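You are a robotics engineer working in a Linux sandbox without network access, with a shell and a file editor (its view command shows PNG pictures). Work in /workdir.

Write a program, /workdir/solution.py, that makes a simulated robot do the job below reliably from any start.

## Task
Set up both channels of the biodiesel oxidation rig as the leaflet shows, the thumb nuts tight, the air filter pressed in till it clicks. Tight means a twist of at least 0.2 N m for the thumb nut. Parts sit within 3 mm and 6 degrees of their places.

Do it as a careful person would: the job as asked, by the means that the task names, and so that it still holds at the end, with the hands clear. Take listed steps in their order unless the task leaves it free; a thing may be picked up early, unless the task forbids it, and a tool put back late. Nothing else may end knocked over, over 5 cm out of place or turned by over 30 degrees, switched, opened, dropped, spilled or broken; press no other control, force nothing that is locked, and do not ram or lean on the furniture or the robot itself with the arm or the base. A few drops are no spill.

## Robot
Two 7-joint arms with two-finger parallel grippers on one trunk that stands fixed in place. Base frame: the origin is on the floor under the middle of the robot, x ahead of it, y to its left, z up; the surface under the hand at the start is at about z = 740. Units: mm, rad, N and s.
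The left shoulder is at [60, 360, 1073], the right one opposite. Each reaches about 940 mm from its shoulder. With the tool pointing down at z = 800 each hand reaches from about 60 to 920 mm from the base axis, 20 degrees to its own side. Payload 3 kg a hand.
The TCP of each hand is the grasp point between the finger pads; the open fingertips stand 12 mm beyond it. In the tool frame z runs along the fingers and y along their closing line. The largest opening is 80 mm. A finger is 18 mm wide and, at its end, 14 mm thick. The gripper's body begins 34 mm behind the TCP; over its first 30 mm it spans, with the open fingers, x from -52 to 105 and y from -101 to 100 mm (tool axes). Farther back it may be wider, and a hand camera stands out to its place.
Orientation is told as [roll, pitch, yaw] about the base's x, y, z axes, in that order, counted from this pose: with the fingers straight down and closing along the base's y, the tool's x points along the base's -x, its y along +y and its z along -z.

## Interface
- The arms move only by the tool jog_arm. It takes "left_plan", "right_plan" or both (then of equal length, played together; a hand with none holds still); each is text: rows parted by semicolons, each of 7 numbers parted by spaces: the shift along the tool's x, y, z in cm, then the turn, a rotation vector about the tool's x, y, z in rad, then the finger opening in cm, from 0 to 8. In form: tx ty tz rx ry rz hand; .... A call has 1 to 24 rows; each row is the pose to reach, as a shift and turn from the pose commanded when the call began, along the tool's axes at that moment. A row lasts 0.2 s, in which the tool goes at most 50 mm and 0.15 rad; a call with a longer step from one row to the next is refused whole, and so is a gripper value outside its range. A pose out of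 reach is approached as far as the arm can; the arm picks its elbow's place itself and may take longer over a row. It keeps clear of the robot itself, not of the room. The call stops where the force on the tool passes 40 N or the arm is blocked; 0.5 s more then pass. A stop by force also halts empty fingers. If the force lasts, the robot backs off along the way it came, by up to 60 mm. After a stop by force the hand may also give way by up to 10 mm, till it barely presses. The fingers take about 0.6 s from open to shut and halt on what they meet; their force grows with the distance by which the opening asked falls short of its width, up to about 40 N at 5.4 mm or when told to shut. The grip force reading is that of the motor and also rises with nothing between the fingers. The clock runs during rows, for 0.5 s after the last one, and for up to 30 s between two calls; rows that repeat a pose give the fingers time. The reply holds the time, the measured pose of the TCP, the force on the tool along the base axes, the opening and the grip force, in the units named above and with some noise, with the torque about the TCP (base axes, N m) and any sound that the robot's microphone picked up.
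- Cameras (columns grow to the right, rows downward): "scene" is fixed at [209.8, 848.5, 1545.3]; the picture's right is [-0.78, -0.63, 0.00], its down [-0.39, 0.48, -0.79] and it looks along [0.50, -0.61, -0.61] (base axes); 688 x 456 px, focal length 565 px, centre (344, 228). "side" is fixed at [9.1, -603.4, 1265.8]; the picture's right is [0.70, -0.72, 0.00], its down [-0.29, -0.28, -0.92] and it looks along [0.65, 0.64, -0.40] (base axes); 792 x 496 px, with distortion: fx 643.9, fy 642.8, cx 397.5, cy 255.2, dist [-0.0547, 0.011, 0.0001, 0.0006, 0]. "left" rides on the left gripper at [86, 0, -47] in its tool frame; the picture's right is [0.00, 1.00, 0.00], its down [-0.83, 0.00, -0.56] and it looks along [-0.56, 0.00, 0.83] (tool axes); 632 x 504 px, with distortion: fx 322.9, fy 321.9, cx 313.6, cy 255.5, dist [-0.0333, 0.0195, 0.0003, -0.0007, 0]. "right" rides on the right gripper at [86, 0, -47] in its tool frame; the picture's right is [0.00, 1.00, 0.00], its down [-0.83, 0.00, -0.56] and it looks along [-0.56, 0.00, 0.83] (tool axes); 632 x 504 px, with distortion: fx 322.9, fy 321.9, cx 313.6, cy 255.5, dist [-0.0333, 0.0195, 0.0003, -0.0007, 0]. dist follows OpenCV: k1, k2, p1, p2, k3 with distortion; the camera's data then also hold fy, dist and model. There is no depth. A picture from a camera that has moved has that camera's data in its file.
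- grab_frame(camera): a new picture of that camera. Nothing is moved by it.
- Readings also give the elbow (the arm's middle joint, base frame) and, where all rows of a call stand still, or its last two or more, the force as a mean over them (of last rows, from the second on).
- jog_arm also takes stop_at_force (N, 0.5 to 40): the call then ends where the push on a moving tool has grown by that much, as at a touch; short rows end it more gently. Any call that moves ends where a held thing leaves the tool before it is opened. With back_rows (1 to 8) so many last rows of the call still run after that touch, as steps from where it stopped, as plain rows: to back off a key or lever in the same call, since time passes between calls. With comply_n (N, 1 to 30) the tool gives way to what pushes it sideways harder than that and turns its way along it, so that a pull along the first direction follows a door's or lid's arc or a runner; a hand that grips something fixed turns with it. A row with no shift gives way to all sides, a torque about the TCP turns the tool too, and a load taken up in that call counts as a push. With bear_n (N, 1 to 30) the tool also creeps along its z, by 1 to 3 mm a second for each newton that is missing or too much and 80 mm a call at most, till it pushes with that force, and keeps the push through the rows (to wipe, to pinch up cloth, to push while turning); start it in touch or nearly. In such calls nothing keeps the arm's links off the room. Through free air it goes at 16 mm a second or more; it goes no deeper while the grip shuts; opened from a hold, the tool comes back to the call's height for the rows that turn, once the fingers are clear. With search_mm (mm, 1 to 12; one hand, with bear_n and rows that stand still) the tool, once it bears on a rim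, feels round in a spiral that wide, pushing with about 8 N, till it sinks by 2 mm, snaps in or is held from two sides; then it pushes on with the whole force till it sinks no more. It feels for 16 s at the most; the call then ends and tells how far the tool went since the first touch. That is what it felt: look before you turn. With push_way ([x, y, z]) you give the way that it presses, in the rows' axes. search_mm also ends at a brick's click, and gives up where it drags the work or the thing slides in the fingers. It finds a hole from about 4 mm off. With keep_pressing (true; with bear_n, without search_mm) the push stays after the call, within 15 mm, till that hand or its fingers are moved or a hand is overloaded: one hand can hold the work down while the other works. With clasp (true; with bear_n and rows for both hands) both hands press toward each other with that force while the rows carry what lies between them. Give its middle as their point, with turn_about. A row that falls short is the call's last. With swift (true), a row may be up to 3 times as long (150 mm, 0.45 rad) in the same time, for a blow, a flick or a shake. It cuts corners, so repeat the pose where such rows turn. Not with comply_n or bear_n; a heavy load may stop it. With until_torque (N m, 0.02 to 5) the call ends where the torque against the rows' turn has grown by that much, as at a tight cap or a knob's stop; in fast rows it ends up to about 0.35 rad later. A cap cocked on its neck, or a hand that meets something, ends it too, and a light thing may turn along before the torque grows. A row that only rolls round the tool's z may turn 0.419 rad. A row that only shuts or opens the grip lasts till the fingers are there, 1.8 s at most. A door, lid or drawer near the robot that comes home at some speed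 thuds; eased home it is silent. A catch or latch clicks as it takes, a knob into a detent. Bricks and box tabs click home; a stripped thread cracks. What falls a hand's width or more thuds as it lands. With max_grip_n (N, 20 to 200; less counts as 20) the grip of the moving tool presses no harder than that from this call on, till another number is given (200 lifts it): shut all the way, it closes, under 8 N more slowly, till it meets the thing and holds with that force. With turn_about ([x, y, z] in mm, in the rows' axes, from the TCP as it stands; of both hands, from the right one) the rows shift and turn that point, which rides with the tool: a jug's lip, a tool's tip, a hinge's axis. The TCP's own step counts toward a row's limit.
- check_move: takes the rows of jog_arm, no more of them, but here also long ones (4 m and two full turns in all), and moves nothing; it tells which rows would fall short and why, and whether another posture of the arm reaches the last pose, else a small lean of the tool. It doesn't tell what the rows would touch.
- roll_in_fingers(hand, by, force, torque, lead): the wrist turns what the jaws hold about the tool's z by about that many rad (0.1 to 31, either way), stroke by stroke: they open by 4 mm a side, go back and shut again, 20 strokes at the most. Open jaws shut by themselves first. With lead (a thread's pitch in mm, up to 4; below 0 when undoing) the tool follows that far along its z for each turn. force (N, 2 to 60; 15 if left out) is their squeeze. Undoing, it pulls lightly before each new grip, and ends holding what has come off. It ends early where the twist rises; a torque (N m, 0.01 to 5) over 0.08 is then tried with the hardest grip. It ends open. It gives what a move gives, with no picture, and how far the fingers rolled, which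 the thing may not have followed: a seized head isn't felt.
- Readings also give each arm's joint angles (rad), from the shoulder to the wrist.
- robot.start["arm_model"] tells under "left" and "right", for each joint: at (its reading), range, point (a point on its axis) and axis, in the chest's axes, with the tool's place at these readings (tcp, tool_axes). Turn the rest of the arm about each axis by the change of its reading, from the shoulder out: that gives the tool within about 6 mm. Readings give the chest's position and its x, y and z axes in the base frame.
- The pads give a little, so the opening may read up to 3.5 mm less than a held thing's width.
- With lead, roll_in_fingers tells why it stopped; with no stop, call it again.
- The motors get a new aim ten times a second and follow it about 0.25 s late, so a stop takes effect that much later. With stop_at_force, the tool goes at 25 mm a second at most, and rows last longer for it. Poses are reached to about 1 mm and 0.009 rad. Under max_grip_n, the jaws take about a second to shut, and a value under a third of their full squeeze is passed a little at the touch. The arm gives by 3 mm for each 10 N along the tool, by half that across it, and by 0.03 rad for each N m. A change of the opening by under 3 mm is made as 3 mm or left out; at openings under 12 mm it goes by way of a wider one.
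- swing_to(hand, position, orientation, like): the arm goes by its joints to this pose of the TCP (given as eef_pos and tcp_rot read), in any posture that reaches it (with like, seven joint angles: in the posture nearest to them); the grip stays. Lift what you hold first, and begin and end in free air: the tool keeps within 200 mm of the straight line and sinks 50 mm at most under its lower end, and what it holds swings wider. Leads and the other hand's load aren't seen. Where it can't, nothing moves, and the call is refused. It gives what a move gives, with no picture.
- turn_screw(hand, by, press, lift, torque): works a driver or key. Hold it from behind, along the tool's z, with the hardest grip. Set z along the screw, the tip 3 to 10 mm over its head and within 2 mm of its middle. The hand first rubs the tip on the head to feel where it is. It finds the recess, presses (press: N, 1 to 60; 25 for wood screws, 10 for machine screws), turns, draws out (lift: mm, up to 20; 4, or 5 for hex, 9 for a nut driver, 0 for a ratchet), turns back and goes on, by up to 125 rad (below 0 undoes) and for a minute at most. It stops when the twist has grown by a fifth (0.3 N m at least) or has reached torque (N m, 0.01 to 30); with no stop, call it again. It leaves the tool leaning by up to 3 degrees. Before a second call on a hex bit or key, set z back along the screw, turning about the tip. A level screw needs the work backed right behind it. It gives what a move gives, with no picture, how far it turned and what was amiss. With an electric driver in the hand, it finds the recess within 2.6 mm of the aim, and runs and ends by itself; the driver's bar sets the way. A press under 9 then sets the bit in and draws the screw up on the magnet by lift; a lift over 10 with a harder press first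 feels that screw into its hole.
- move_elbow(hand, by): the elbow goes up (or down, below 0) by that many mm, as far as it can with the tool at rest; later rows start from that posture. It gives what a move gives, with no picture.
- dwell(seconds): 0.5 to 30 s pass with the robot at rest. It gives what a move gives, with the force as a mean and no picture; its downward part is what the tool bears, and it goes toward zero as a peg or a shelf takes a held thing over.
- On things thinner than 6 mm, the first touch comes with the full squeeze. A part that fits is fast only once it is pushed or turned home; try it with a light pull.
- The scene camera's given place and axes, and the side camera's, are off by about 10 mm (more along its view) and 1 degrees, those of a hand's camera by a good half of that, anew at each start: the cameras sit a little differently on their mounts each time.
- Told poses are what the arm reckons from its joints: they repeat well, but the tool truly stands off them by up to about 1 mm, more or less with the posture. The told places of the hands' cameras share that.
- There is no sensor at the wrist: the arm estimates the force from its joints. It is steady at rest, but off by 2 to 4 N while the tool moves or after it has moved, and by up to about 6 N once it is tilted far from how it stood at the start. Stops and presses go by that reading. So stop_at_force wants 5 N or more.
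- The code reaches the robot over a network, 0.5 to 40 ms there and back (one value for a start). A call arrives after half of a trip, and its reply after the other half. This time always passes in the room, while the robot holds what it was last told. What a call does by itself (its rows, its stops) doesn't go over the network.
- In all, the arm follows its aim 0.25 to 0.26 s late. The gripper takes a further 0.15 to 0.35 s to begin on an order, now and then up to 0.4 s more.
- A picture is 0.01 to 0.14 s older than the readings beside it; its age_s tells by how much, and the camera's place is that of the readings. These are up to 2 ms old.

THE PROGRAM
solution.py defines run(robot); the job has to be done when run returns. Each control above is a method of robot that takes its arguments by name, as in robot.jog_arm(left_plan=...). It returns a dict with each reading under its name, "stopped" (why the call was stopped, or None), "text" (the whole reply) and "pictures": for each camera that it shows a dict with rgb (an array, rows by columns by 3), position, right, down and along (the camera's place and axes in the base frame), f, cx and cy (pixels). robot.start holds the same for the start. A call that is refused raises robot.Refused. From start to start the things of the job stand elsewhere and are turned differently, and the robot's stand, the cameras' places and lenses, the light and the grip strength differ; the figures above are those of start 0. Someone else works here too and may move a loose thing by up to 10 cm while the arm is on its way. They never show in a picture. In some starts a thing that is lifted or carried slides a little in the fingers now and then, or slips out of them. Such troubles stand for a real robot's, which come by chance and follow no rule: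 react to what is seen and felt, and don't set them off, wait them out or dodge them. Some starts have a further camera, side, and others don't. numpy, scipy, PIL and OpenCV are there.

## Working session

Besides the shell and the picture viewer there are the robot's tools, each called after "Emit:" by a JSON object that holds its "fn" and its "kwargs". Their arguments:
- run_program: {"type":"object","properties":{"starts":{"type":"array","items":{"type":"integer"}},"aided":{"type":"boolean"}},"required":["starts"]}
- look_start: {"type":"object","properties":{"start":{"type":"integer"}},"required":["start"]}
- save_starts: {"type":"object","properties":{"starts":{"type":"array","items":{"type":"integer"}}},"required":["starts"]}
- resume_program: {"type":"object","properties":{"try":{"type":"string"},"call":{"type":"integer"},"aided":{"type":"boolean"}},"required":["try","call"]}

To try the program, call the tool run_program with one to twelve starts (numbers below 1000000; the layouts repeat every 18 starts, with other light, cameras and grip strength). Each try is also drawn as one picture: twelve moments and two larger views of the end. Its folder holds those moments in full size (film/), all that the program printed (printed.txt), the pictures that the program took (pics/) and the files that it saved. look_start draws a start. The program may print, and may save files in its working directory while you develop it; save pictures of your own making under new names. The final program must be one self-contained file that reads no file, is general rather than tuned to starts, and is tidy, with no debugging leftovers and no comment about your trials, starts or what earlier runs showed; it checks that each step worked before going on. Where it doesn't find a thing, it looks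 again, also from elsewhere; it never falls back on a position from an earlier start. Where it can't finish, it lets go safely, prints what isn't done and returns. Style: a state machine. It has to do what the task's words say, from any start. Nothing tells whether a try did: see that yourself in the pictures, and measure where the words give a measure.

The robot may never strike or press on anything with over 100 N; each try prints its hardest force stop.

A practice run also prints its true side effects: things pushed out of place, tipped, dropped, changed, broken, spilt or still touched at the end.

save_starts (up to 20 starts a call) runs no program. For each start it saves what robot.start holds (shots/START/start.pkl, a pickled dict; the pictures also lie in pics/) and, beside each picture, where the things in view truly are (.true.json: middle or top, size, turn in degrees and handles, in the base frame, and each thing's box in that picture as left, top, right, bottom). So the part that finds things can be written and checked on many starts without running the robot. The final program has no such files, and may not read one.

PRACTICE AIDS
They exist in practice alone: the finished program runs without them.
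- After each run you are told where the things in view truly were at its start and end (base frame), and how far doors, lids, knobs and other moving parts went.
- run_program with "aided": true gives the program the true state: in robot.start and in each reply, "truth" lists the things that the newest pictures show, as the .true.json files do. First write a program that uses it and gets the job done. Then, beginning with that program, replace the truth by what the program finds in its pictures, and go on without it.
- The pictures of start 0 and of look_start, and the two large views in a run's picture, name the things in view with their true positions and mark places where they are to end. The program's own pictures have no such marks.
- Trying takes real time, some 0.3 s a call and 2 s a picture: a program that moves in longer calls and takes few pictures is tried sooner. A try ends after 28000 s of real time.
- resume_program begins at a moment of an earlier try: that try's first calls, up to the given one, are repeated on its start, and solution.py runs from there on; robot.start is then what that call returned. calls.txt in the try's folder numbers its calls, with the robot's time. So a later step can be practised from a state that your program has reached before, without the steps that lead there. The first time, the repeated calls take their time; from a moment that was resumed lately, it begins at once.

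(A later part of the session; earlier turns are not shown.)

```bash
cd /workdir && cat src/c_finding.py src/d_arm.py src/e_planning.py
```

```text
# ---------------------------------------------------------------- searching pictures for a shape

def grid(half, step, heights=(0.0,)):
    line = np.arange(-np.ceil(half / step), np.ceil(half / step) + 1) * step
    return np.stack(np.meshgrid(line, line, heights), -1).reshape(-1, 3)


def shifted_pixels(view, points, shifts):
    """Where the points show for each of the small shifts."""
    pixels = view.project(points)
    slopes = np.stack([view.project(points + d) - view.project(points - d) for d in 5 * np.eye(3)]) / 10
    return (pixels.ravel() + shifts @ slopes.reshape(3, -1)).reshape(len(shifts), -1, 2)


def colour_match(views, body, scene, shifts=np.zeros((1, 3))):
    """For each shift of the body, the share of its spots that have its colour."""
    if body.shape.colour is None:
        return np.ones(len(shifts))
    total, count = np.zeros(len(shifts)), 0
    for view in views:
        towards = unit(apply(inv(body.T), view.eye) * (1, 1, 0))
        spots = apply(body.T, body.shape.spots + body.shape.depth * towards)
        spots = spots[view.sees(spots, [b for b in scene if b is not body], through_glass=body.shape.colour != "glass")]
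        if len(spots):
            total += view.sample(shifted_pixels(view, spots, shifts), view.mask(body.shape.colour)).sum(1)
            count += len(spots)
    return total / max(count, 1)


def edge_match(views, body, scene, shifts, step):
    """For each shift of the body, how well its edges lie along the pictures' edges."""
    total, count = np.zeros(len(shifts)), 0
    for view in views:
        _, points, _, normals = view.edges_of(body, scene)
        if len(points) < 10:
            continue
        some = np.linspace(0, len(points) - 1, min(len(points), 90)).astype(int)
        points, (nx, ny) = apply(body.T, points[some]), normals[some].T
        scale = 0.5 * step * view.f[0] / np.linalg.norm(points.mean(0) - view.eye)
        field = view.field(float(np.clip(2 ** np.round(np.log2(scale)), 1, 4)))
        found = view.sample(shifted_pixels(view, points, shifts), field)
        total += found.reshape(len(shifts), -1) @ np.c_[nx * nx - ny * ny, 2 * nx * ny].ravel()
        count += len(points)
    return total / max(count, 50)


def has_colour(views, shape, place, turns, shifts):
    """Whether the shape's colour shows anywhere round this place."""
    if shape.colour is None:
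        return True
    spots = apply(turns[0], shape.spots.mean(0)) + place + shifts
    for view in views:
        pixels = view.project(spots)
        pixels = pixels[view.inside(pixels)]
        if len(pixels) and view.sample(pixels, view.mask(shape.colour)).sum() > 1.5:
            return True
    return False


def guesses(views, shape, scene, places, turns, shifts, step):
    """The two best shifts of each turn at each place, as (score, pose), the best first."""
    found = []
    for place in places:
        for T in turns if has_colour(views, shape, place, turns, shifts) else ():
            body = Body(shape, pose(*place) @ T)
            colour = colour_match(views, body, scene, shifts)
            some = shifts[colour > 0.3]
            if len(some):
                score = edge_match(views, body, scene, some, step) * np.minimum(0.4 + colour[colour > 0.3], 1)
                for _ in range(2):
                    best = some[score.argmax()]
                    found.append((score.max(), pose(*best) @ body.T))
                    score[np.linalg.norm(some - best, axis=1) < 20] = 0
    return sorted(found, key=lambda guess: -guess[0])


def is_among(T, poses, by_turn):
    return any(np.linalg.norm((T - other)[:3, 3]) < 8 and np.linalg.norm((T - other)[:3, :3]) < by_turn for other in poses)


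def seek(views, shape, scene, places, turns, half, step, spread, count=1, heights=(0.0,), allowed=None):
    """Up to count bodies of this shape, each within half of one of the places, with their fits' shares."""
    tried, found = [], []
    for score, T in guesses(views, shape, scene, places, turns, grid(half, step, heights), step):
        if len(tried) >= 2 * count + 1 or score < 0.08:
            break
        body = Body(shape, T)
        if is_among(T, tried, 0.6) or (allowed and not allowed(body)):
            continue
        tried.append(T)
        (share,), (seen,) = fit(views, [body], [Unknown([body], spread)], scene, (2 * step, 1.5 * step, 3, 2, 1.5))
        if seen > 25 and colour_match(views, body, scene)[0] > 0.3:
            found.append((share, body))
    best = []
    for share, body in sorted(found, key=lambda pair: -pair[0]):
        if all(np.linalg.norm((body.T - other.T)[:2, 3]) > 24 for _, other in best):
            best.append((share, body))
    return best[:count]


def refit(view, body, scene, shifts, spread, pivot):
    """Move a body that is nearly in its place onto the picture's edges. Returns the share that meets them."""
    shift = shifts[edge_match([view], body, scene, shifts, 1.5).argmax()]
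    frame = room_axes(body, pivot)
    body.T = pose(*shift) @ body.T
    (share,), (seen,) = fit([view], [body], [Unknown([body], spread, frame)], scene, (3, 2.5, 2, 2, 1.5))
    note("refit", share, seen, shift)
    return share if seen > 25 else 0.0


def resting_turns(shape, up):
    """Poses on a level at height 0, all round the vertical, in which this direction of the shape points up."""
    R = np.eye(4)
    R[:3, :3] = Rotation.align_vectors([UP], [unit(np.array(up, float))])[0].as_matrix()
    R = R @ pose(*-(shape.spots.mean(0) if shape.colour else shape.middle))
    reach = np.linalg.norm(apply(R, shape.skin)[:, :2], axis=1).max()
    yaws = np.linspace(0, 2 * np.pi, int(np.clip(0.8 * reach, 24, 60)), endpoint=False)
    return [pose(z=-apply(R, shape.skin)[:, 2].min(), yaw=yaw) @ R for yaw in yaws]


def room_axes(body, point):
    """The room's axes at this point, in the body's frame."""
    return inv(body.T) @ pose(*point)


def seek_fallen(views, shape, scene, places, ups, allowed):
    """The best fit of a shape that lies with one of these directions up, as (share, body); or (0, None)."""
    def is_fair(body):
        return allowed(body) and sum(len(view.edges_of(body, scene)[0]) for view in views) > 160

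    places = [place for place in places if sum(view.inside(view.project(place)) for view in views) >= 2]
    step = 5 if shape.radius > 25 else 3
    found = [guess for up in ups for guess in guesses(views, shape, scene, places, resting_turns(shape, up), grid(28, 4), step)]
    tried, most, best = [], 0.0, (0.0, None)
    for score, T in sorted(found, key=lambda guess: -guess[0])[:1500]:
        body = Body(shape, T)
        if len(tried) >= 50 or is_among(T, tried, 0.3) or not is_fair(body):
            continue
        tried.append(T)
        free = Unknown([body], (4, 4, 1.5, 0.06, 0.06, 0.15), room_axes(body, body.middle))
        (share,), (seen,) = fit(views, [body], [free], scene, (1.8 * step, 1.4 * step, step, 3, 2, 1.5))
        colour = colour_match(views, body, scene)[0]
        evidence = (share - 0.2) * np.sqrt(seen) * min(0.4 + colour, 1)
        note("  try", len(tried), score, share, seen, evidence, body.middle, lean_of(body.T), np.arctan2(body.T[1, 2], body.T[0, 2]), colour) if evidence > most * 0.7 and share > 0.3 else None
        if evidence > most and colour > 0.3 and is_fair(body):
            most, best = evidence, (share, body)
    return best


# ---------------------------------------------------------------- the arms

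DOWN = np.diag([-1.0, 1.0, -1.0, 1.0])
MOUNT = pose(85.7, 0.2, -47.3) @ turn(y=-0.59733) @ turn(z=np.pi / 2)
WIDE_OPEN = 80.0
ARM_LENGTH = 719.0
WRIST_TURN = 2.78    # to either side; further than that the elbow has to swing out
ARM_PLAY = (0.5, 0.5, 0.5, 0.0015, 0.0015, 0.0015)
BENCH = 740.0


def tool_pose(position, yaw=0.0, pitch=0.0):
    return pose(*position, yaw) @ turn(y=pitch) @ DOWN


def heading(tool):
    """The tool's turn about the vertical, once its tilt is taken out."""
    return float(np.arctan2(-tool[0, 1] - tool[1, 0], tool[1, 1] - tool[0, 0]))


def wrist_of(tool):
    return tool[:3, 3] - 207 * tool[:3, 2]


def raised(T, by):
    return pose(z=by) @ T


def facing(spot, distance, yaw, pitch=0.0):
    """The tool's pose in which its camera looks at the spot from that distance."""
    camera = tool_pose((0, 0, 0), yaw, pitch) @ MOUNT
    return tool_pose(spot - camera[:3, 3] - distance * camera[:3, 2], yaw, pitch)


def camera_pose(picture):
    T = np.eye(4)
    T[:3, :3] = Rotation.from_matrix(np.array([picture[k] for k in ("right", "down", "along")], float).T).as_matrix()
    T[:3, 3] = picture["position"]
    return T


class Slipped(Exception):
    """What the fingers held has left them."""


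class Blocked(Exception):
    """A move through free air has met something."""


class Arm:
    """One arm with its camera.

    The robot's own poses are called told. All others are in the room's frame, which the
    pictures define: frame takes told poses there, and local does so near the newest picture.
    """

    def __init__(self, robot, name):
        start = robot.start
        self.robot, self.name = robot, name
        self.side = 1 if name == "left" else -1
        self.shoulder = np.add(start["arm_model"][name]["point"][0], start["chest position"])
        self.mount, self.frame, self.local = MOUNT.copy(), np.eye(4), np.eye(4)
        self.aim = camera_pose(start["pictures"][name]) @ inv(MOUNT)
        self.bias = np.array(start[name + "_eef_pos"]) - self.aim[:3, 3]
        self.doubt = 0.1
        self.opening = WIDE_OPEN
        self.load = None    # the width of what the fingers should hold
        self.heard = ""
        self.read(start)

    def read(self, reply):
        self.reply = reply
        self.told = pose(*(np.array(reply[self.name + "_eef_pos"]) - self.bias))
        self.told[:3, :3] = Rotation.from_euler("xyz", reply[self.name + "_tcp_rot"]).as_matrix() @ DOWN[:3, :3]
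        self.gap = reply[self.name + "_finger_gap"]
        self.force = np.array(reply[self.name + "_force"])  # dev
        self.heard += str(reply.get("heard", ""))

    @property
    def tool(self):
        return self.local @ self.told

    @property
    def goal(self):
        return self.local @ self.aim

    def view_of(self, picture):
        told = camera_pose(picture) @ inv(MOUNT)
        view = View(picture, self.frame @ told @ self.mount, Body(finger_shape(self.gap), inv(self.mount)))
        view.told = told
        return view

    def look(self):
        view = self.view_of(self.robot.grab_frame(camera=self.name)["pictures"][self.name])
        self.told = view.told
        return view

    def trust(self, view):
        """Steer by the place that a fit has given to this view."""
        self.local = view.T @ inv(view.told @ self.mount)

    def azimuth(self, point):
        return float(np.arctan2(point[1] - self.shoulder[1], point[0] - self.shoulder[0]))

    def easy_heading(self, tool):
        """The heading that puts the wrist in the middle of its turn, for this place and tilt."""
        azimuth = self.azimuth(wrist_of(tool))
        sideways = tool[:2, 2] @ (np.sin(azimuth), -np.cos(azimuth))
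        return azimuth - 0.765 * self.side + 1.15 * sideways ** 3

    def winding(self, tool):
        """The tool's heading, counted on the wrist's own turn."""
        middle = self.easy_heading(tool)
        return middle + wrap(heading(tool) - middle)

    def spare_reach(self, tool, most_turn=WRIST_TURN):
        """How many mm the arm has to spare at this pose; below 0 it falls short."""
        if abs(self.winding(tool) - self.easy_heading(tool)) > most_turn:
            return -100.0
        to_wrist = wrist_of(tool) - self.shoulder
        along = to_wrist @ tool[:3, 2]
        return ARM_LENGTH - np.hypot(np.sqrt(to_wrist @ to_wrist - along ** 2) - 88, along)

    def reaches(self, point):
        return self.spare_reach(tool_pose(point, self.azimuth(point))) > 10

    def way(self, A, B, step=45.0):
        """Poses from A to B, which turn the way round that the wrist can go."""
        yaws = self.winding(A), self.winding(B)
        a, b = (np.r_[untwist(T @ DOWN @ pose(yaw=-yaw)), yaw] for T, yaw in zip((A, B), yaws))
        n = int(np.ceil(max(np.linalg.norm((b - a)[:3]) / step, np.linalg.norm((b - a)[3:]) / 0.135, 1)))
        return [twist(v[:6]) @ pose(yaw=v[6]) @ DOWN for v in np.linspace(a, b, n + 1)[1:]]

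    def play(self, poses, **options):
        """Run through the poses. Returns why the robot stopped short, or None."""
        rows = [inv(self.local) @ T for T in poses]
        while rows:
            steps = [untwist(inv(self.aim) @ T) for T in rows[:24]]
            count = next((k for k, s in enumerate(steps) if k and np.linalg.norm(s[3:]) > 2.9), len(steps))
            plan = "; ".join(" ".join("%.5f" % v for v in (*s[:3] / 10, *s[3:], self.opening / 10)) for s in steps[:count])
            self.read(self.robot.jog_arm(**{self.name + "_plan": plan}, **options))
            self.aim, rows, stopped = rows[count - 1], rows[count:], self.reply["stopped"]
            if stopped or "bear_n" in options:
                self.resync()
            if self.load is not None and self.gap < max(self.load - 8, self.load / 2):
                raise Slipped
            if stopped:
                return stopped
        return None

    def resync(self):
        """After a call that chose its own end, the commanded pose is about the measured one."""
        self.aim, self.doubt = self.told.copy(), 1.0

    def settle(self):
        """At rest in free air the measured pose tells what is commanded."""
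        error = untwist(inv(self.aim) @ self.told)
        surprising = np.linalg.norm(error[:3]) > 2.5 or np.linalg.norm(error[3:]) > 0.02
        gain = 1.0 if surprising else self.doubt / (self.doubt + 0.3)
        self.aim = self.aim @ twist(gain * error)
        self.doubt = 1.0 if surprising else (1 - gain) * self.doubt + 0.02

    def move(self, *targets, step=45.0, **options):
        """Go through free air to each target in turn."""
        poses = [self.goal]
        for target in targets:
            poses += self.way(poses[-1], target, step) + [target]
        stopped = self.play(poses[1:], **options)
        if not stopped:
            self.settle()
        elif not options:
            raise Blocked
        return stopped

    def grip(self, opening):
        self.opening = float(np.clip(opening, 0, WIDE_OPEN))
        self.play([self.goal] * 3)

    def raise_elbow(self):
        if self.reply[self.name + "_elbow"][2] < self.shoulder[2] + 280:
            self.read(self.robot.move_elbow(hand=self.name, by=300))
            self.resync()

    def calibrate(self, sightings):
        """Find the camera's true mount from views, each with the rig as that view alone places it.

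        Returns the rig's told pose.
        """
        def misfit(v):
            rig, mount = pose(*v[6:]), MOUNT @ twist(v[:6])
            errors = [untwist(inv(view.told @ mount @ inv(view.T) @ seen.T) @ rig) / ([1] * 3 + [0.004] * 3)
                      for view, seen in sightings]
            return np.r_[np.ravel(errors), v[:3] / 10, v[3:6] / 0.01, v[8] - BENCH]

        first = sightings[0][1].T
        v = least_squares(misfit, np.r_[np.zeros(6), first[:3, 3], yaw_of(first)], loss="soft_l1", x_scale="jac").x
        self.mount, rig = MOUNT @ twist(v[:6]), Body(SHAPES["rig"], pose(*v[6:]))
        views = [view for view, _ in sightings]
        for view in views:
            view.T, view.hand.T = view.told @ self.mount, inv(self.mount)
        mount = Unknown(views, [5] * 3 + [0.01] * 3)
        unknowns = [mount, Unknown([rig], (3, 3, 0.7, 0, 0, 0.02))] + [Unknown([view], ARM_PLAY) for view in views]
        fit(views, [rig], unknowns, [rig], (4, 2.5, 2, 1.5))
        self.mount = self.mount @ twist(mount.value)
        return rig.T


# ---------------------------------------------------------------- holds and ways

TAKE, LET_GO = 9.0, 5.0    # how much wider than a part the fingers stand


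@dataclass(frozen=True)
class Kind:
    """How a part is handled."""
    title: str
    grip: tuple          # the TCP's place on it
    width: float         # its width there
    entries: tuple       # heights over its seat at which it enters something, the first one first
    facings: tuple = ()  # the tool's possible headings on it, the better one first; none if it is round
    flat: bool = False   # whether it is too low for a leaning hand
    slack: float = 0.0   # how much higher it may be gripped
    short: float = 0.0   # how far over its seat the hand leaves it, to be pressed or screwed home


@dataclass
class Hold:
    """An arm's poses for taking a part and for putting it down, and the part's width in that grip."""
    merit: float
    arm: Arm
    take: np.ndarray
    put: np.ndarray
    width: float
    aim: str = "seat"    # or "aside" for a free spot, or "over" for the other hand
    room: float = TAKE


TALLEST_LOOSE = 70.0
NEAR = 120.0    # how far from a part another one may be in the hand's way
ENDWISE = (np.pi, 0.0)
ACROSS = tuple(end + a for end in ENDWISE for a in (0, -0.12, 0.12, -0.24, 0.24))
KINDS = {"filter": Kind("air filter", (0, 0, 62), 22, (12,), short=8),
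         "probe": Kind("temperature probe", (0, 0, 62), 14, (36,), slack=3),
         "sleeve": Kind("heat sleeve", (0, 0, 60), 46, (45,), slack=2),
         "tube": Kind("reaction tube", (0, 0, 112), 32, (55,)),
         "cup": Kind("measuring cup", (0, 0, 64), 50, (8,)),
         "cover": Kind("cup cover", (0, 0, 16.5), 54, (27, 7), ACROSS, flat=True),
         "head": Kind("tube head", (0, 0, 17), 38, (19, 7), ACROSS, flat=True),
         "nut": Kind("thumb nut", (0, 0, 16), 26, (11,), flat=True),
         "lance": Kind("air lance", (25, 0, 142.5), 12, (105, 12), ENDWISE[::-1]),
         "electrode": Kind("electrode", (0, 0, 78), 18, (58,), slack=4),
         "bridge": Kind("vapour bridge", (0, 0, 51.5), 12, (14,), ENDWISE)}


# For a part that has fallen over: the directions on it that point up when it lies on a level,
# and grips (x, z, width) that leave its usual one free for the other hand, the better ones first.
SIDE, BOTTOM = (1, 0, 0), (0, 0, -1)
FALLEN = {"filter": ([SIDE], [(0, 30, 22), (0, 22, 22)]),
          "probe": ([SIDE], [(0, 38, 14)]),
          "sleeve": ([(1, 0, 0.07), BOTTOM], [(0, z, 40) for z in (22, 12, 30)]),
          "tube": ([SIDE], [(0, z, 32) for z in (60, 40, 70, 22)]),
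          "cup": ([SIDE, BOTTOM], [(0, z, 50) for z in (24, 14, 34)]),
          "cover": ([(0.24, 0, -0.97)], [(0, -6, 42)]),
          "head": ([BOTTOM], [(0, -6, 24)]),
          "nut": ([BOTTOM], [(0, 0.5, 26)]),
          "lance": ([(0, 1, 0), (0, -1, 0)], [(25, 108, 59.7), (0, 108, 9.7), (50, 108, 9.7)]),
          "electrode": ([SIDE], [(0, z, 12) for z in (46, 34, 22)]),
          "bridge": ([(0, 1, 0)], [(0, 17, 65.7), (28, 17, 9.7), (-28, 17, 9.7)])}


def hand_boxes(opening):
    """The room that the hand takes, as boxes in the tool's frame."""
    boxes = [(-19, -101, -200, 19, 101, -34), (-52, -18, -200, -19, 18, -44), (72, -15, -200, 106, 15, -46),
             (19, -6, -200, 72, 6, -60), (-55, -55, -200, 55, 55, -95)]
    for thickness, tip in ((15, 12), (17.5, 5), (20, -1), (23, -8), (27, -15)):
        boxes += [(-10, opening / 2, -34, 10, opening / 2 + thickness, tip),
                  (-10, -opening / 2 - thickness, -34, 10, -opening / 2, tip)]
    return np.array(boxes, float)


def no_go(middle):
    """A patch of the bench on which nothing is to be put."""
    shape = Shape()
    shape.cylinders = [(0, 0, 0, 1, NEAR - 20)]
    return Body(shape.done(), pose(*middle[:2], BENCH))


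def hand_body(arm):
    shape = Shape()
    shape.boxes = hand_boxes(arm.gap)
    return Body(shape.done(), arm.tool)


def lowest(T, boxes):
    return T[2, 3] + np.minimum(boxes[:, :3] * T[2, :3], boxes[:, 3:] * T[2, :3]).sum(1).min()


def clearance(points, T, boxes, most=20.0):
    """The distance from the points to the boxes at pose T, up to most."""
    q = apply(inv(T), points)
    q = q[((q > boxes[:, :3].min(0) - most) & (q < boxes[:, 3:].max(0) + most)).all(1)]
    for box in boxes:
        gaps = np.maximum(np.maximum(box[:3] - q, q - box[3:]), 0)
        most = np.sqrt((gaps ** 2).sum(1).min(initial=most ** 2))
    return most


def obstacles(bodies):
    return np.vstack([apply(body.T, body.shape.skin) for body in bodies])


def within(points, middle, distance):
    return points[np.linalg.norm(points - middle, axis=1) < distance]


def rate(arm, tool, lift, boxes, points, most_turn=WRIST_TURN):
    """The merit of a tool pose, up to 10, from the room and the reach that it leaves; below 0 it can't be used."""
    spare = min(arm.spare_reach(tool, most_turn), arm.spare_reach(raised(tool, lift), most_turn) + 3)
    room = clearance(points, tool, boxes, 7.0) if spare > 5 else 0
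    if room < 1.8:
        return -1.0
    return room + 0.15 * min(spare, 20) - 0.3 * abs(arm.winding(tool) - arm.azimuth(tool[:3, 3]))


def grips(arm, kind, T, rise, pitch, opening, points):
    """The tool's poses on a part at T, each with its merit."""
    grip = np.add(kind.grip, (0, 0, rise))
    middle = apply(T, grip)
    near = points[(np.linalg.norm(points[:, :2] - middle[:2], axis=1) < 135) & (points[:, 2] > middle[2] - 30)]
    if pitch:
        near = np.vstack([near, near - 20 * UP])
    boxes, lift = hand_boxes(opening), max(BENCH + 170 - T[2, 3], 0)
    tools = [T @ tool_pose(grip, yaw, pitch) for yaw in kind.facings or np.linspace(-np.pi, np.pi, 144, endpoint=False)]
    return [(rate(arm, tool, lift, boxes, near), tool) for tool in tools]


def plan_hold(arm, kind, start, seat, crowd, points, to_beat=-9.0):
    """The best hold for bringing a part from start, clear of the crowd, to seat, clear of the points; or None."""
    best, room = None, TAKE if np.linalg.norm((start - seat)[:2, 3]) > 5 else LET_GO
    for pitch in (0,) if kind.flat else (0, -0.08, 0.08, -0.16, 0.16, -0.24, 0.24, -0.32, 0.32, -0.4, 0.4):
        for rise in np.unique((0, kind.slack)):
            cost = 12 * abs(pitch) + 0.2 * rise
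            if 10 - cost < to_beat + 0.5:
                continue
            puts = grips(arm, kind, seat, rise, pitch, kind.width + LET_GO, points)
            if max(merit for merit, _ in puts) <= max(to_beat + cost, 0):
                continue
            takes = grips(arm, kind, start, rise, pitch, kind.width + room, crowd)
            if not kind.facings:
                takes, puts = ([max(options, key=lambda option: option[0])] for options in (takes, puts))
            for rank, ((a, take), (b, put)) in enumerate(zip(takes, puts)):
                merit = min(a, b) - cost - 0.2 * rank
                if min(a, b) > 0 and merit > to_beat:
                    best, to_beat = Hold(merit, arm, take, put, kind.width, room=room), merit
    return best


def plate_grips(part):
    """All firm grips on a cover or a head, as (cost, the tool's pose on it, width)."""
    outline = part.shape.samples[part.shape.samples[:, 2] == 15, :3]
    for yaw in np.arange(-np.pi, np.pi, 0.05):
        tool = tool_pose((0, 0, part.kind.grip[2]), yaw)
        q = apply(inv(tool), outline)
        a, b = q[q[:, 1].argmin()], q[q[:, 1].argmax()]
        width, skew = b[1] - a[1], abs(b[0] - a[0])
        for pitch in (0, -0.2, 0.2, -0.4, 0.4) if width < WIDE_OPEN - 3 and skew < 19 else ():
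            yield 0.3 * skew + 8 * abs(pitch), tool @ pose(*(a + b)[:2] / 2, 6) @ turn(y=pitch) @ pose(z=-6), width
        if part.name == "cover":
            yield 4.0, tool_pose((12, 0, 28), yaw), 12.8


def plan_shift(arm, part, spot, crowd, points):
    """The best hold for moving a part to a spot on the bench, or None."""
    if not part.kind.facings:
        return plan_hold(arm, part.kind, part.T, spot, crowd, points)
    best, crowd, points = None, within(crowd, part.middle, 200), within(points, spot[:3, 3], 200)
    for cost, grip, width in plate_grips(part):
        if best is None or 10 - cost > best.merit:
            take, put, boxes = part.T @ grip, spot @ grip, hand_boxes(min(width + TAKE, WIDE_OPEN))
            merit = min(rate(arm, take, 100, boxes, crowd), rate(arm, put, 100, boxes, points))
            if merit > 0 and (best is None or merit - cost > best.merit):
                best = Hold(merit - cost, arm, take, put, width)
    return best


def free_spots(arm, part, rig, points):
    """Places on the bench that have room for the part, from the arm's side round to the rig's front."""
    spots = [pose(*apply(rig, (x, y * arm.side, 0))) for y in (*range(230, 480, 30), *range(200, -200, -30))
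             for x in (-120, -160, -80)]
    radius, height = part.shape.hi[[0, 2]]
    around = np.array([[-radius, -radius, 0, radius, radius, height]])
    return (spot for spot in spots if arm.reaches(spot[:3, 3]) and clearance(points, spot, around) > 12)


def plan_aside(arms, others, part, seat, rig, crowd, points):
    """A hold for moving a part to a free spot from which one of the others can bring it to its seat; or None."""
    others = [other for other in others if plan_hold(other, part.kind, seat, seat, points, points)]
    for arm in arms:
        spots = (spot @ pose(yaw=yaw_of(seat)) for spot in free_spots(arm, part, rig, points))
        handy = (spot for spot in spots if any(
            other.reaches(spot[:3, 3]) and plan_hold(other, part.kind, spot, seat, points, points) for other in others))
        for spot in islice(handy, 4):
            hold = plan_shift(arm, part, spot, crowd, points)
            if hold:
                hold.aim = "aside"
                return hold
    return None


def spare_grips(part):
    """Grips on a fallen part, with the camera away from the part's top, as (cost, the tool's pose, width)."""
    axis, on_end = part.T[:3, 2], part.T[2, 2] < -0.9
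    for angle in part.kind.facings or np.arange(0, 2 * np.pi, 0.1):
        closing = part.T[:3, :3] @ (np.cos(angle), np.sin(angle), 0)
        along = axis if on_end else unit(closing * closing[2] - UP)
        R = np.eye(4)
        R[:3, :3] = np.c_[np.cross(closing, along), closing, along]
        if abs(closing[2]) < 0.45 and R[:3, 0] @ axis < 0.01:
            for (rank, (x, z, width)), pitch in product(enumerate(FALLEN[part.name][1]), (0,) if on_end else (0, 0.2, -0.2, 0.4, -0.4)):
                take = pose(*apply(part.T, (x, 0, z))) @ R @ turn(y=pitch)
                least = max(BENCH + 0.6 - lowest(take, hand_boxes(min(width + TAKE, WIDE_OPEN))), 0) / -take[2, 2]
                for rise in np.arange(least, 1 if on_end else 9.6, 1.5):
                    cost = 0.5 * rank + 6 * abs(pitch) + 6 * abs(closing[2]) + 0.08 * rise ** 2
                    yield cost, take @ pose(z=-rise), width


def plan_rescue(arms, part, points):
    """The best hold for lifting a fallen part and holding it out to the other hand; or None."""
    best, points = None, within(points, part.middle, 220)
    points = np.vstack([points, points - 20 * UP])
    for (cost, take, width), arm in product(sorted(spare_grips(part), key=lambda grip: grip[0]), arms):
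        if best is None or 10 - cost > best.merit:
            merit = rate(arm, take, 150, hand_boxes(min(width + TAKE, WIDE_OPEN)), points, np.pi)
            if merit > 0 and (best is None or merit - cost > best.merit):
                best = Hold(merit - cost, arm, take, take, width, "over")
    return best


def plan_way(arm, target, points, opening, load):
    """Corners of the lowest clear way to the target; load is a body given in the tool's frame."""
    start, boxes = arm.goal, hand_boxes(opening)
    below = max(12, apply(load.T, load.shape.skin)[:, 2].max()) if load else 12
    for height in max(min(start[2, 3], target[2, 3]), BENCH + TALLEST_LOOSE + below + 8) + np.arange(0, 300, 8):
        a, b = (raised(T, max(height - T[2, 3], 0)) for T in (start, target))
        high = points[points[:, 2] > height - (170 if load else 50)]
        if all(clearance(high, T, boxes) > 12 and
               (load is None or clearance(high, T @ load.T, load.shape.bounds) > 12)
               for T in [a] + arm.way(a, b, 15)):
            break
    corners = [a] * bool(height > start[2, 3]) + [b] * bool(height > target[2, 3])
    return corners + [target]
```

```bash
cd /workdir && sed -n 1,350p src/f_job.py
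```

```text
# ---------------------------------------------------------------- what is known of the bench

LOOSE = ("cover", "head", "cup", "sleeve", "nut")
LEAST_SHARE = {"tube": 0.4, "cup": 0.35, "nut": 0.65, "sleeve": 0.52, "cover": 0.62, "head": 0.62}


def note(*words):
    pass


class Part(Body):
    def __init__(self, name, T):
        super().__init__(SHAPES[name], T)
        self.name, self.kind = name, KINDS[name]
        self.least_share = LEAST_SHARE.get(name, 0.5)
        self.step = None

    @property
    def fallen(self):
        return lean_of(self.T) > 0.5


def spanning(a, b, offset):
    """The upright pose whose x axis runs from a to b, with their middle at offset on it."""
    return pose(*(a + b) / 2, np.arctan2(b[1] - a[1], b[0] - a[0])) @ pose(-offset)


def upright(T):
    return pose(*T[:3, 3], yaw_of(T))


def turns_of(name):
    return [pose(yaw=a) for a in (np.arange(0, 6.2, 0.3) if KINDS[name].facings else [0])]


def spread_of(name, held_up):
    """How far a part may be off a guess, standing on the bench or held up by a hole."""
    return 3, 3, 0.3 * held_up, 0.03 * held_up, 0.03 * held_up, 0.15 * bool(KINDS[name].facings)


class Bench:
    """The rig, the racks and the parts, as last seen."""

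    def __init__(self, rig):
        self.rig, self.racks, self.slots, self.parts = rig, [], [], []

    def scene(self, without=None):
        return [self.rig] + self.racks + [part for part in self.parts if part is not without]

    def free(self, *names):
        return [part for part in self.parts if part.name in names and part.step is None]

    def placed(self, name, side):
        return next(part for part in self.parts if part.step == (name, side))

    def lacking(self, name):
        return sum(step[0] == name for step in STEPS) - sum(part.name == name for part in self.parts)

    def seat(self, name, side):
        """The pose that a part has when it is home."""
        rig = self.rig.T
        if name in ("lance", "electrode", "bridge"):
            head, cover = self.placed("head", side).T, self.placed("cover", side).T
            if name == "lance":
                return spanning(apply(head, (-7, 0, 15)), apply(rig, (PORT_X, side * PORT_Y, 141)), 25) @ pose(z=-105)
            if name == "bridge":
                return spanning(apply(head, (7, 0, 15)), apply(cover, (12, 0, 23)), 0) @ pose(z=-14)
            return pose(*apply(cover, (-9, 0, 15 - 58)))
        return rig @ {"filter": pose(AIR_X, 0, DECK - 12), "probe": pose(PROBE_X, 0, DECK - 36),
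                      "sleeve": pose(0, side * WELL_Y, 10), "tube": pose(0, side * WELL_Y, 13),
                      "cup": pose(0, side * RING_Y, DECK), "cover": pose(0, side * RING_Y, 118, -side * np.pi / 2),
                      "head": pose(0, side * WELL_Y, 126, side * np.pi / 2), "nut": pose(0, side * POST_Y, 141)}[name]

    def hosts(self, name, side):
        """The parts that this one goes into."""
        names = {"lance": ("head",), "electrode": ("cover",), "bridge": ("head", "cover")}.get(name, ())
        return [self.placed(host, side) for host in names]

    def missing(self):
        return [name for name in KINDS if self.lacking(name) > 0]

    def is_vacant(self, body):
        """Whether a body is over the bench, and not inside anything known."""
        points = apply(body.T, body.shape.middle + 0.9 * (body.shape.skin[::5] - body.shape.middle))
        near = [other for other in self.scene() if np.linalg.norm(other.middle - body.middle) < other.shape.radius + body.shape.radius]
        inside = sum(other.shape.contains(apply(inv(other.T), points)).sum() for other in near)
        return inside < 0.1 * len(points) and -220 < apply(inv(self.rig.T), body.middle)[0] < 170

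    def find_racks(self, views, places):
        turns = [pose(yaw=yaw_of(self.rig.T) + a) for a in np.arange(-0.3, 0.31, 0.075)]
        for name, slots in SLOTS.items():
            if all(rack.shape is not SHAPES[name] for rack in self.racks):
                for share, found in seek(views, full_rack(name), self.scene(), places, turns, 30, 6, (6, 6, 0, 0, 0, 0.05),
                                         allowed=self.is_vacant):
                    note(name, share, untwist(found.T))
                    if share > 0.5:
                        self.racks.append(Body(SHAPES[name], found.T))
                        self.slots += [(kind, found.T @ slot) for kind, slot in slots]
                        self.parts += [Part(kind, found.T @ slot) for kind, slot in slots]

    def find_standing(self, name, looks, count, margin=0.0):
        """Add up to count parts that stand on the bench; looks are pairs of views and the places that they show."""
        found = [pair for views, places in looks for pair in seek(
            views, SHAPES[name], self.scene(), places, turns_of(name), 30, 3, spread_of(name, False), count, allowed=self.is_vacant)]
        for share, body in sorted(found, key=lambda pair: -pair[0]):
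            part = Part(name, body.T)
            note("standing", name, share, untwist(body.T), count and share > part.least_share + margin and self.is_vacant(part)) if share > part.least_share - 0.1 else None
            if count and share > part.least_share + margin and self.is_vacant(part):
                self.parts.append(part)
                count -= 1

    def find_in_hole(self, name, view, T, heights=(0.0,)):
        """Add a part that stands in the slot or seat T."""
        if all(np.linalg.norm((part.T - T)[:2, 3]) > 12 for part in self.parts if part.name == name):
            spread = np.add(spread_of(name, True), (0, 0, 2 * (len(heights) > 1), 0, 0, 0))
            turns = [pose(yaw=yaw_of(T)) @ R for R in turns_of(name)]
            for share, body in seek([view], SHAPES[name], self.scene(), [T[:3, 3]], turns, 4 * (len(heights) == 1), 2, spread, heights=heights):
                part = Part(name, body.T)
                note("in hole", name, share, untwist(inv(T) @ body.T))
                if share > part.least_share:
                    self.parts.append(part)

    def find_fallen(self, name, views, spot, leaning):
        """Add a part that lies on the bench or on a rack near the spot, or leans there."""
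        places = [(x, y, BENCH) for x, y, _ in spot + grid(180, 60)]
        places += [apply(rack.T, (0, y, z)) for rack in self.racks for y in (-80, -27, 27, 80) for z in (42, 34)[:1 + leaning]]
        ups = FALLEN[name][0]
        if leaning:
            ups = [(np.sin(a) * np.cos(b), np.sin(a) * np.sin(b), np.cos(a)) for a in np.arange(0.15, 2.6, 0.3)
                   for b in (np.arange(0, 2 * np.pi, 0.45 / np.sin(a)) if KINDS[name].facings else [0])]
        share, body = seek_fallen(views, SHAPES[name], self.scene(), places, ups, self.is_vacant)
        note("fallen", name, leaning, share, body and (body.middle, lean_of(body.T)))
        if body and share > Part(name, body.T).least_share - 0.03:
            self.parts.append(Part(name, body.T))

    def locate(self, part, view):
        """Find a part again near its known place. Returns whether it is there."""
        body = Body(part.shape, part.T)
        spread = (3, 3, 0.5, 0.03, 0.03, 0.1) if part.fallen else spread_of(part.name, part.T[2, 3] > BENCH + 1)
        share = refit(view, body, self.scene(part), grid(6, 1.5), spread, part.middle if part.fallen else part.T[:3, 3])
        note("located", share, untwist(inv(part.T) @ body.T) * [1, 1, 1, 1e3, 1e3, 1e3])
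        if share > part.least_share:
            part.T = body.T
        return share > part.least_share

    def review(self, view, spot):
        """Strike the loose parts that have gone from this view, and add those that have come into it."""
        for part in self.free(*LOOSE):
            trial = Body(part.shape, part.T)
            (share,), (seen,) = fit([view], [trial], [Unknown([trial], (1.5, 1.5, 0, 0, 0, 0.03))], self.scene(part), (4, 2.5, 1.5))
            note("review", part.name, share, seen) if seen > 30 and share < 0.5 else None
            if seen > 60 and share < 0.2:
                self.parts.remove(part)
        places = [(x, y, BENCH) for x, y, _ in spot + grid(120, 60)]
        for name in LOOSE:
            if self.free(name) or self.lacking(name) > 0:
                self.find_standing(name, [([view], places)], max(self.lacking(name), 1), 0.1)


# ---------------------------------------------------------------- the job

CHANNELS = {1: " of channel A", -1: " of channel B", 0: ""}
STEPS = [("filter", 0), ("probe", 0), ("sleeve", -1), ("sleeve", 1), ("tube", -1), ("tube", 1), ("cup", 1), ("cup", -1),
         ("cover", -1), ("cover", 1), ("head", 1), ("head", -1), ("nut", -1), ("nut", 1), ("lance", -1), ("lance", 1),
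         ("electrode", 1), ("electrode", -1), ("bridge", 1), ("bridge", -1)]
THREAD_PITCH = 1.25
NUT_TORQUE = 0.45
SEATED = 2.5
MOST_SETBACKS = 10


class Job:
    """The state machine. Each state is a method that returns the next one."""

    def __init__(self, robot):
        self.robot = robot
        self.arms = {side: Arm(robot, name) for side, name in ((1, "left"), (-1, "right"))}
        self.arm = self.arms[1]
        self.bench = None
        self.todo = list(STEPS)
        self.setbacks = 0
        self.part = self.hold = None
        self.held = None    # the held part's pose in the tool's frame
        self.origin = None  # where the held part can be put back
        self.spot = None    # where a missing part is looked for first

    def run(self, state=None):
        state = state or self.find_rig
        while state:
            note("STATE", state.__name__, self)
            try:
                state = state()
            except Slipped:
                state = self.retry(self.recover)
            except (Blocked, self.robot.Refused):
                note("BLOCKED", sys.exc_info()[1], self.arm.reply["stopped"])
                state = self.retry(self.back_off)
        for name, side in self.todo:
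            print("Not done: the %s%s" % (KINDS[name].title, CHANNELS[side]))

    def retry(self, state):
        """Count a setback. Returns the state to go on with, or the way out once a step has had too many."""
        self.setbacks += 1
        note("SETBACK", self.setbacks, state.__name__)
        if self.setbacks <= MOST_SETBACKS:
            return state
        return self.finish if self.setbacks <= MOST_SETBACKS + 2 else None

    # ---- moving and looking

    def use(self, arm):
        """Make this the working arm, with the other one out of its way."""
        self.rest(self.arms[-arm.side])
        self.arm = arm

    def rest(self, arm):
        parked = tool_pose(arm.shoulder + (400, 40 * arm.side, -30))
        if np.linalg.norm((arm.goal - parked)[:3, 3]) > 30:
            self.travel(arm, parked)
            arm.raise_elbow()

    def travel(self, arm, target, opening=None):
        """Go up, over all that stands in the way, and down to the target; the fingers move only on high."""
        arm.local = arm.frame
        load = Body(self.part.shape, self.held) if self.held is not None and arm is self.arm else None
        points = obstacles(self.bench.scene(self.part if load else None))
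        corners = plan_way(arm, target, points, opening or arm.opening, load)
        if opening is not None:
            if opening > arm.opening and len(corners) > 1:
                arm.move(corners.pop(0))
            arm.opening = opening
        arm.move(*corners, step=35 if load else 48)

    def look(self, arm, hosts=()):
        """A picture, with its place set right by the fixed things in it."""
        view = arm.look()
        if self.held is not None and arm is self.arm:
            self.part.T = view.T @ inv(arm.mount) @ self.held
        unknowns = [Unknown([view], ARM_PLAY)] + [Unknown([host], (0.5, 0.5, 0.2, 0.003, 0.003, 0.02)) for host in hosts]
        before = view.T  # dev
        shares, seen = \
        fit([view], [self.bench.rig] + self.bench.racks + list(hosts), unknowns, self.bench.scene(), (4, 2.5, 2, 1.5))
        note("look", untwist(inv(before) @ view.T) * [1, 1, 1, 1e3, 1e3, 1e3], shares, seen, *[u.value for u in unknowns[1:]])
        arm.trust(view)
        return view

    # ---- states: getting to know the bench

    def first_views(self):
        """Views of the room's middle: those of the start, then new ones."""
        for arm in self.arms.values():
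            yield arm.view_of(self.robot.start["pictures"][arm.name])
        for x, yaw in ((500, -0.3), (620, -0.7), (420, 0)):
            for arm in self.arms.values():
                arm.move(tool_pose((x, 200 * arm.side, 1080), yaw * arm.side))
                yield arm.look()

    def find_rig(self):
        turns = [pose(yaw=a) for a in np.arange(-0.48, 0.5, 0.06)]
        places = [(x, y, BENCH) for x in range(560, 900, 100) for y in range(-300, 301, 100)]
        for view in self.first_views():
            for share, rig in seek([view], SHAPES["rig"], [], places, turns, 52, 6, (10, 10, 10, 0.03, 0.03, 0.05)):
                if share > 0.65:
                    self.bench = Bench(Body(SHAPES["rig"], pose(*rig.T[:2, 3], BENCH, yaw_of(rig.T))))
                    return self.calibrate
        return self.finish

    def calibrate(self):
        """Learn from views of the rig how each camera sits, and look over the bench with it."""
        rig, looks = self.bench.rig, []
        for side, arm in self.arms.items():
            self.use(arm)
            sightings = self.sight_rig(arm)
            if len(sightings) < 3:
                return self.retry(self.calibrate)
            told = arm.calibrate(sightings)
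            if side == 1:
                rig.T = told
            arm.frame = arm.local = rig.T @ inv(told)
            note("calibrated", len(sightings), untwist(inv(MOUNT) @ arm.mount), untwist(told))
            views = [sightings[-1][0]]
            views[0].T = arm.frame @ views[0].T
            for x, y in ((-140, 200), (-120, 330)):
                self.travel(arm, rig.T @ tool_pose((x, y * side, 250)))
                views.append(self.look(arm))
            places = [apply(rig.T, (x, y * side, 0)) for x in range(-200, 101, 60) for y in range(-60, 540, 60)]
            self.bench.find_racks(views[1:], places)
            looks.append((views, places))
        for name in LOOSE:
            self.bench.find_standing(name, looks, 2)
        self.spot = rig.T[:3, 3]
        return self.search

    def sight_rig(self, arm):
        """Views from several sides, each with the rig as that view alone places it."""
        rig, sightings = self.bench.rig, []
        spot = apply(rig.T, (-5, 25 * arm.side, 70))
        ahead = arm.azimuth(spot)
        for back, distance, yaw, pitch in ((0, 250, ahead + 1.4 * arm.side, 0), (0, 240, ahead, -0.45),
                                           (0, 250, ahead - 1.4 * arm.side, 0), (50, 290, 0, 0)):
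            self.travel(arm, facing(spot - (back, 0, 0), distance + 7 * self.setbacks, yaw, pitch))
            view = arm.look()
            found = seek([view], rig.shape, [], [rig.T[:3, 3]], [pose(yaw=yaw_of(rig.T))], 30, 3,
                         (10, 10, 10, 0.03, 0.03, 0.03), heights=(-8, 0, 8))
            sightings += [(view, body) for share, body in found if share > 0.6]
        return sightings

    def views_of(self, spot):
        """Views of a spot on the bench from up to three sides."""
        arm = self.arms[1 if spot[1] > 0 else -1]
        for yaw in (0, 1.3, -1.3):
            tool = facing(spot, 240, arm.azimuth(spot) + yaw)
            while clearance(obstacles(self.bench.scene()), tool, hand_boxes(WIDE_OPEN)) < 20:
                tool = raised(tool, 10)
            if arm.spare_reach(tool) > 0 and self.bench.missing():
                self.use(arm)
                self.travel(arm, tool)
                yield self.look(arm)

    def search(self):
        """Look at one place after another till no part is missing."""
        bench, (wanted, side) = self.bench, self.todo[0]
        spots = [apply(bench.rig.T, (x, y, 20)) for x in (-120, 40) for y in range(-525, 526, 150)]
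        spots.sort(key=lambda spot: np.linalg.norm(spot - self.spot))
        for spot in [self.spot] + spots[:4] + [self.spot] + spots[4:]:
            views = []
            for view in self.views_of(spot):
                note("search", bench.missing(), spot)
                views.append(view)
                bench.find_racks([view], [(x, y, BENCH) for x, y, _ in spot + grid(120, 60)])
                for name, slot in bench.slots:
                    if bench.lacking(name) > 0:
                        bench.find_in_hole(name, view, slot)
                if bench.lacking(wanted) > 0:
                    bench.find_in_hole(wanted, view, bench.seat(wanted, side), np.arange(0, KINDS[wanted].entries[-1], 2.0))
                bench.review(view, spot)
            for leaning in (False, True)[:1 + (spot is self.spot)]:
                for name in bench.missing():
                    bench.find_fallen(name, views, spot, leaning)
        return self.choose if bench.free(wanted) else self.finish

    def miss(self):
        """The part is not where it should be."""
        self.spot = self.part.middle
        if self.part in self.bench.parts:
            self.bench.parts.remove(self.part)
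        return self.retry(self.search)
```

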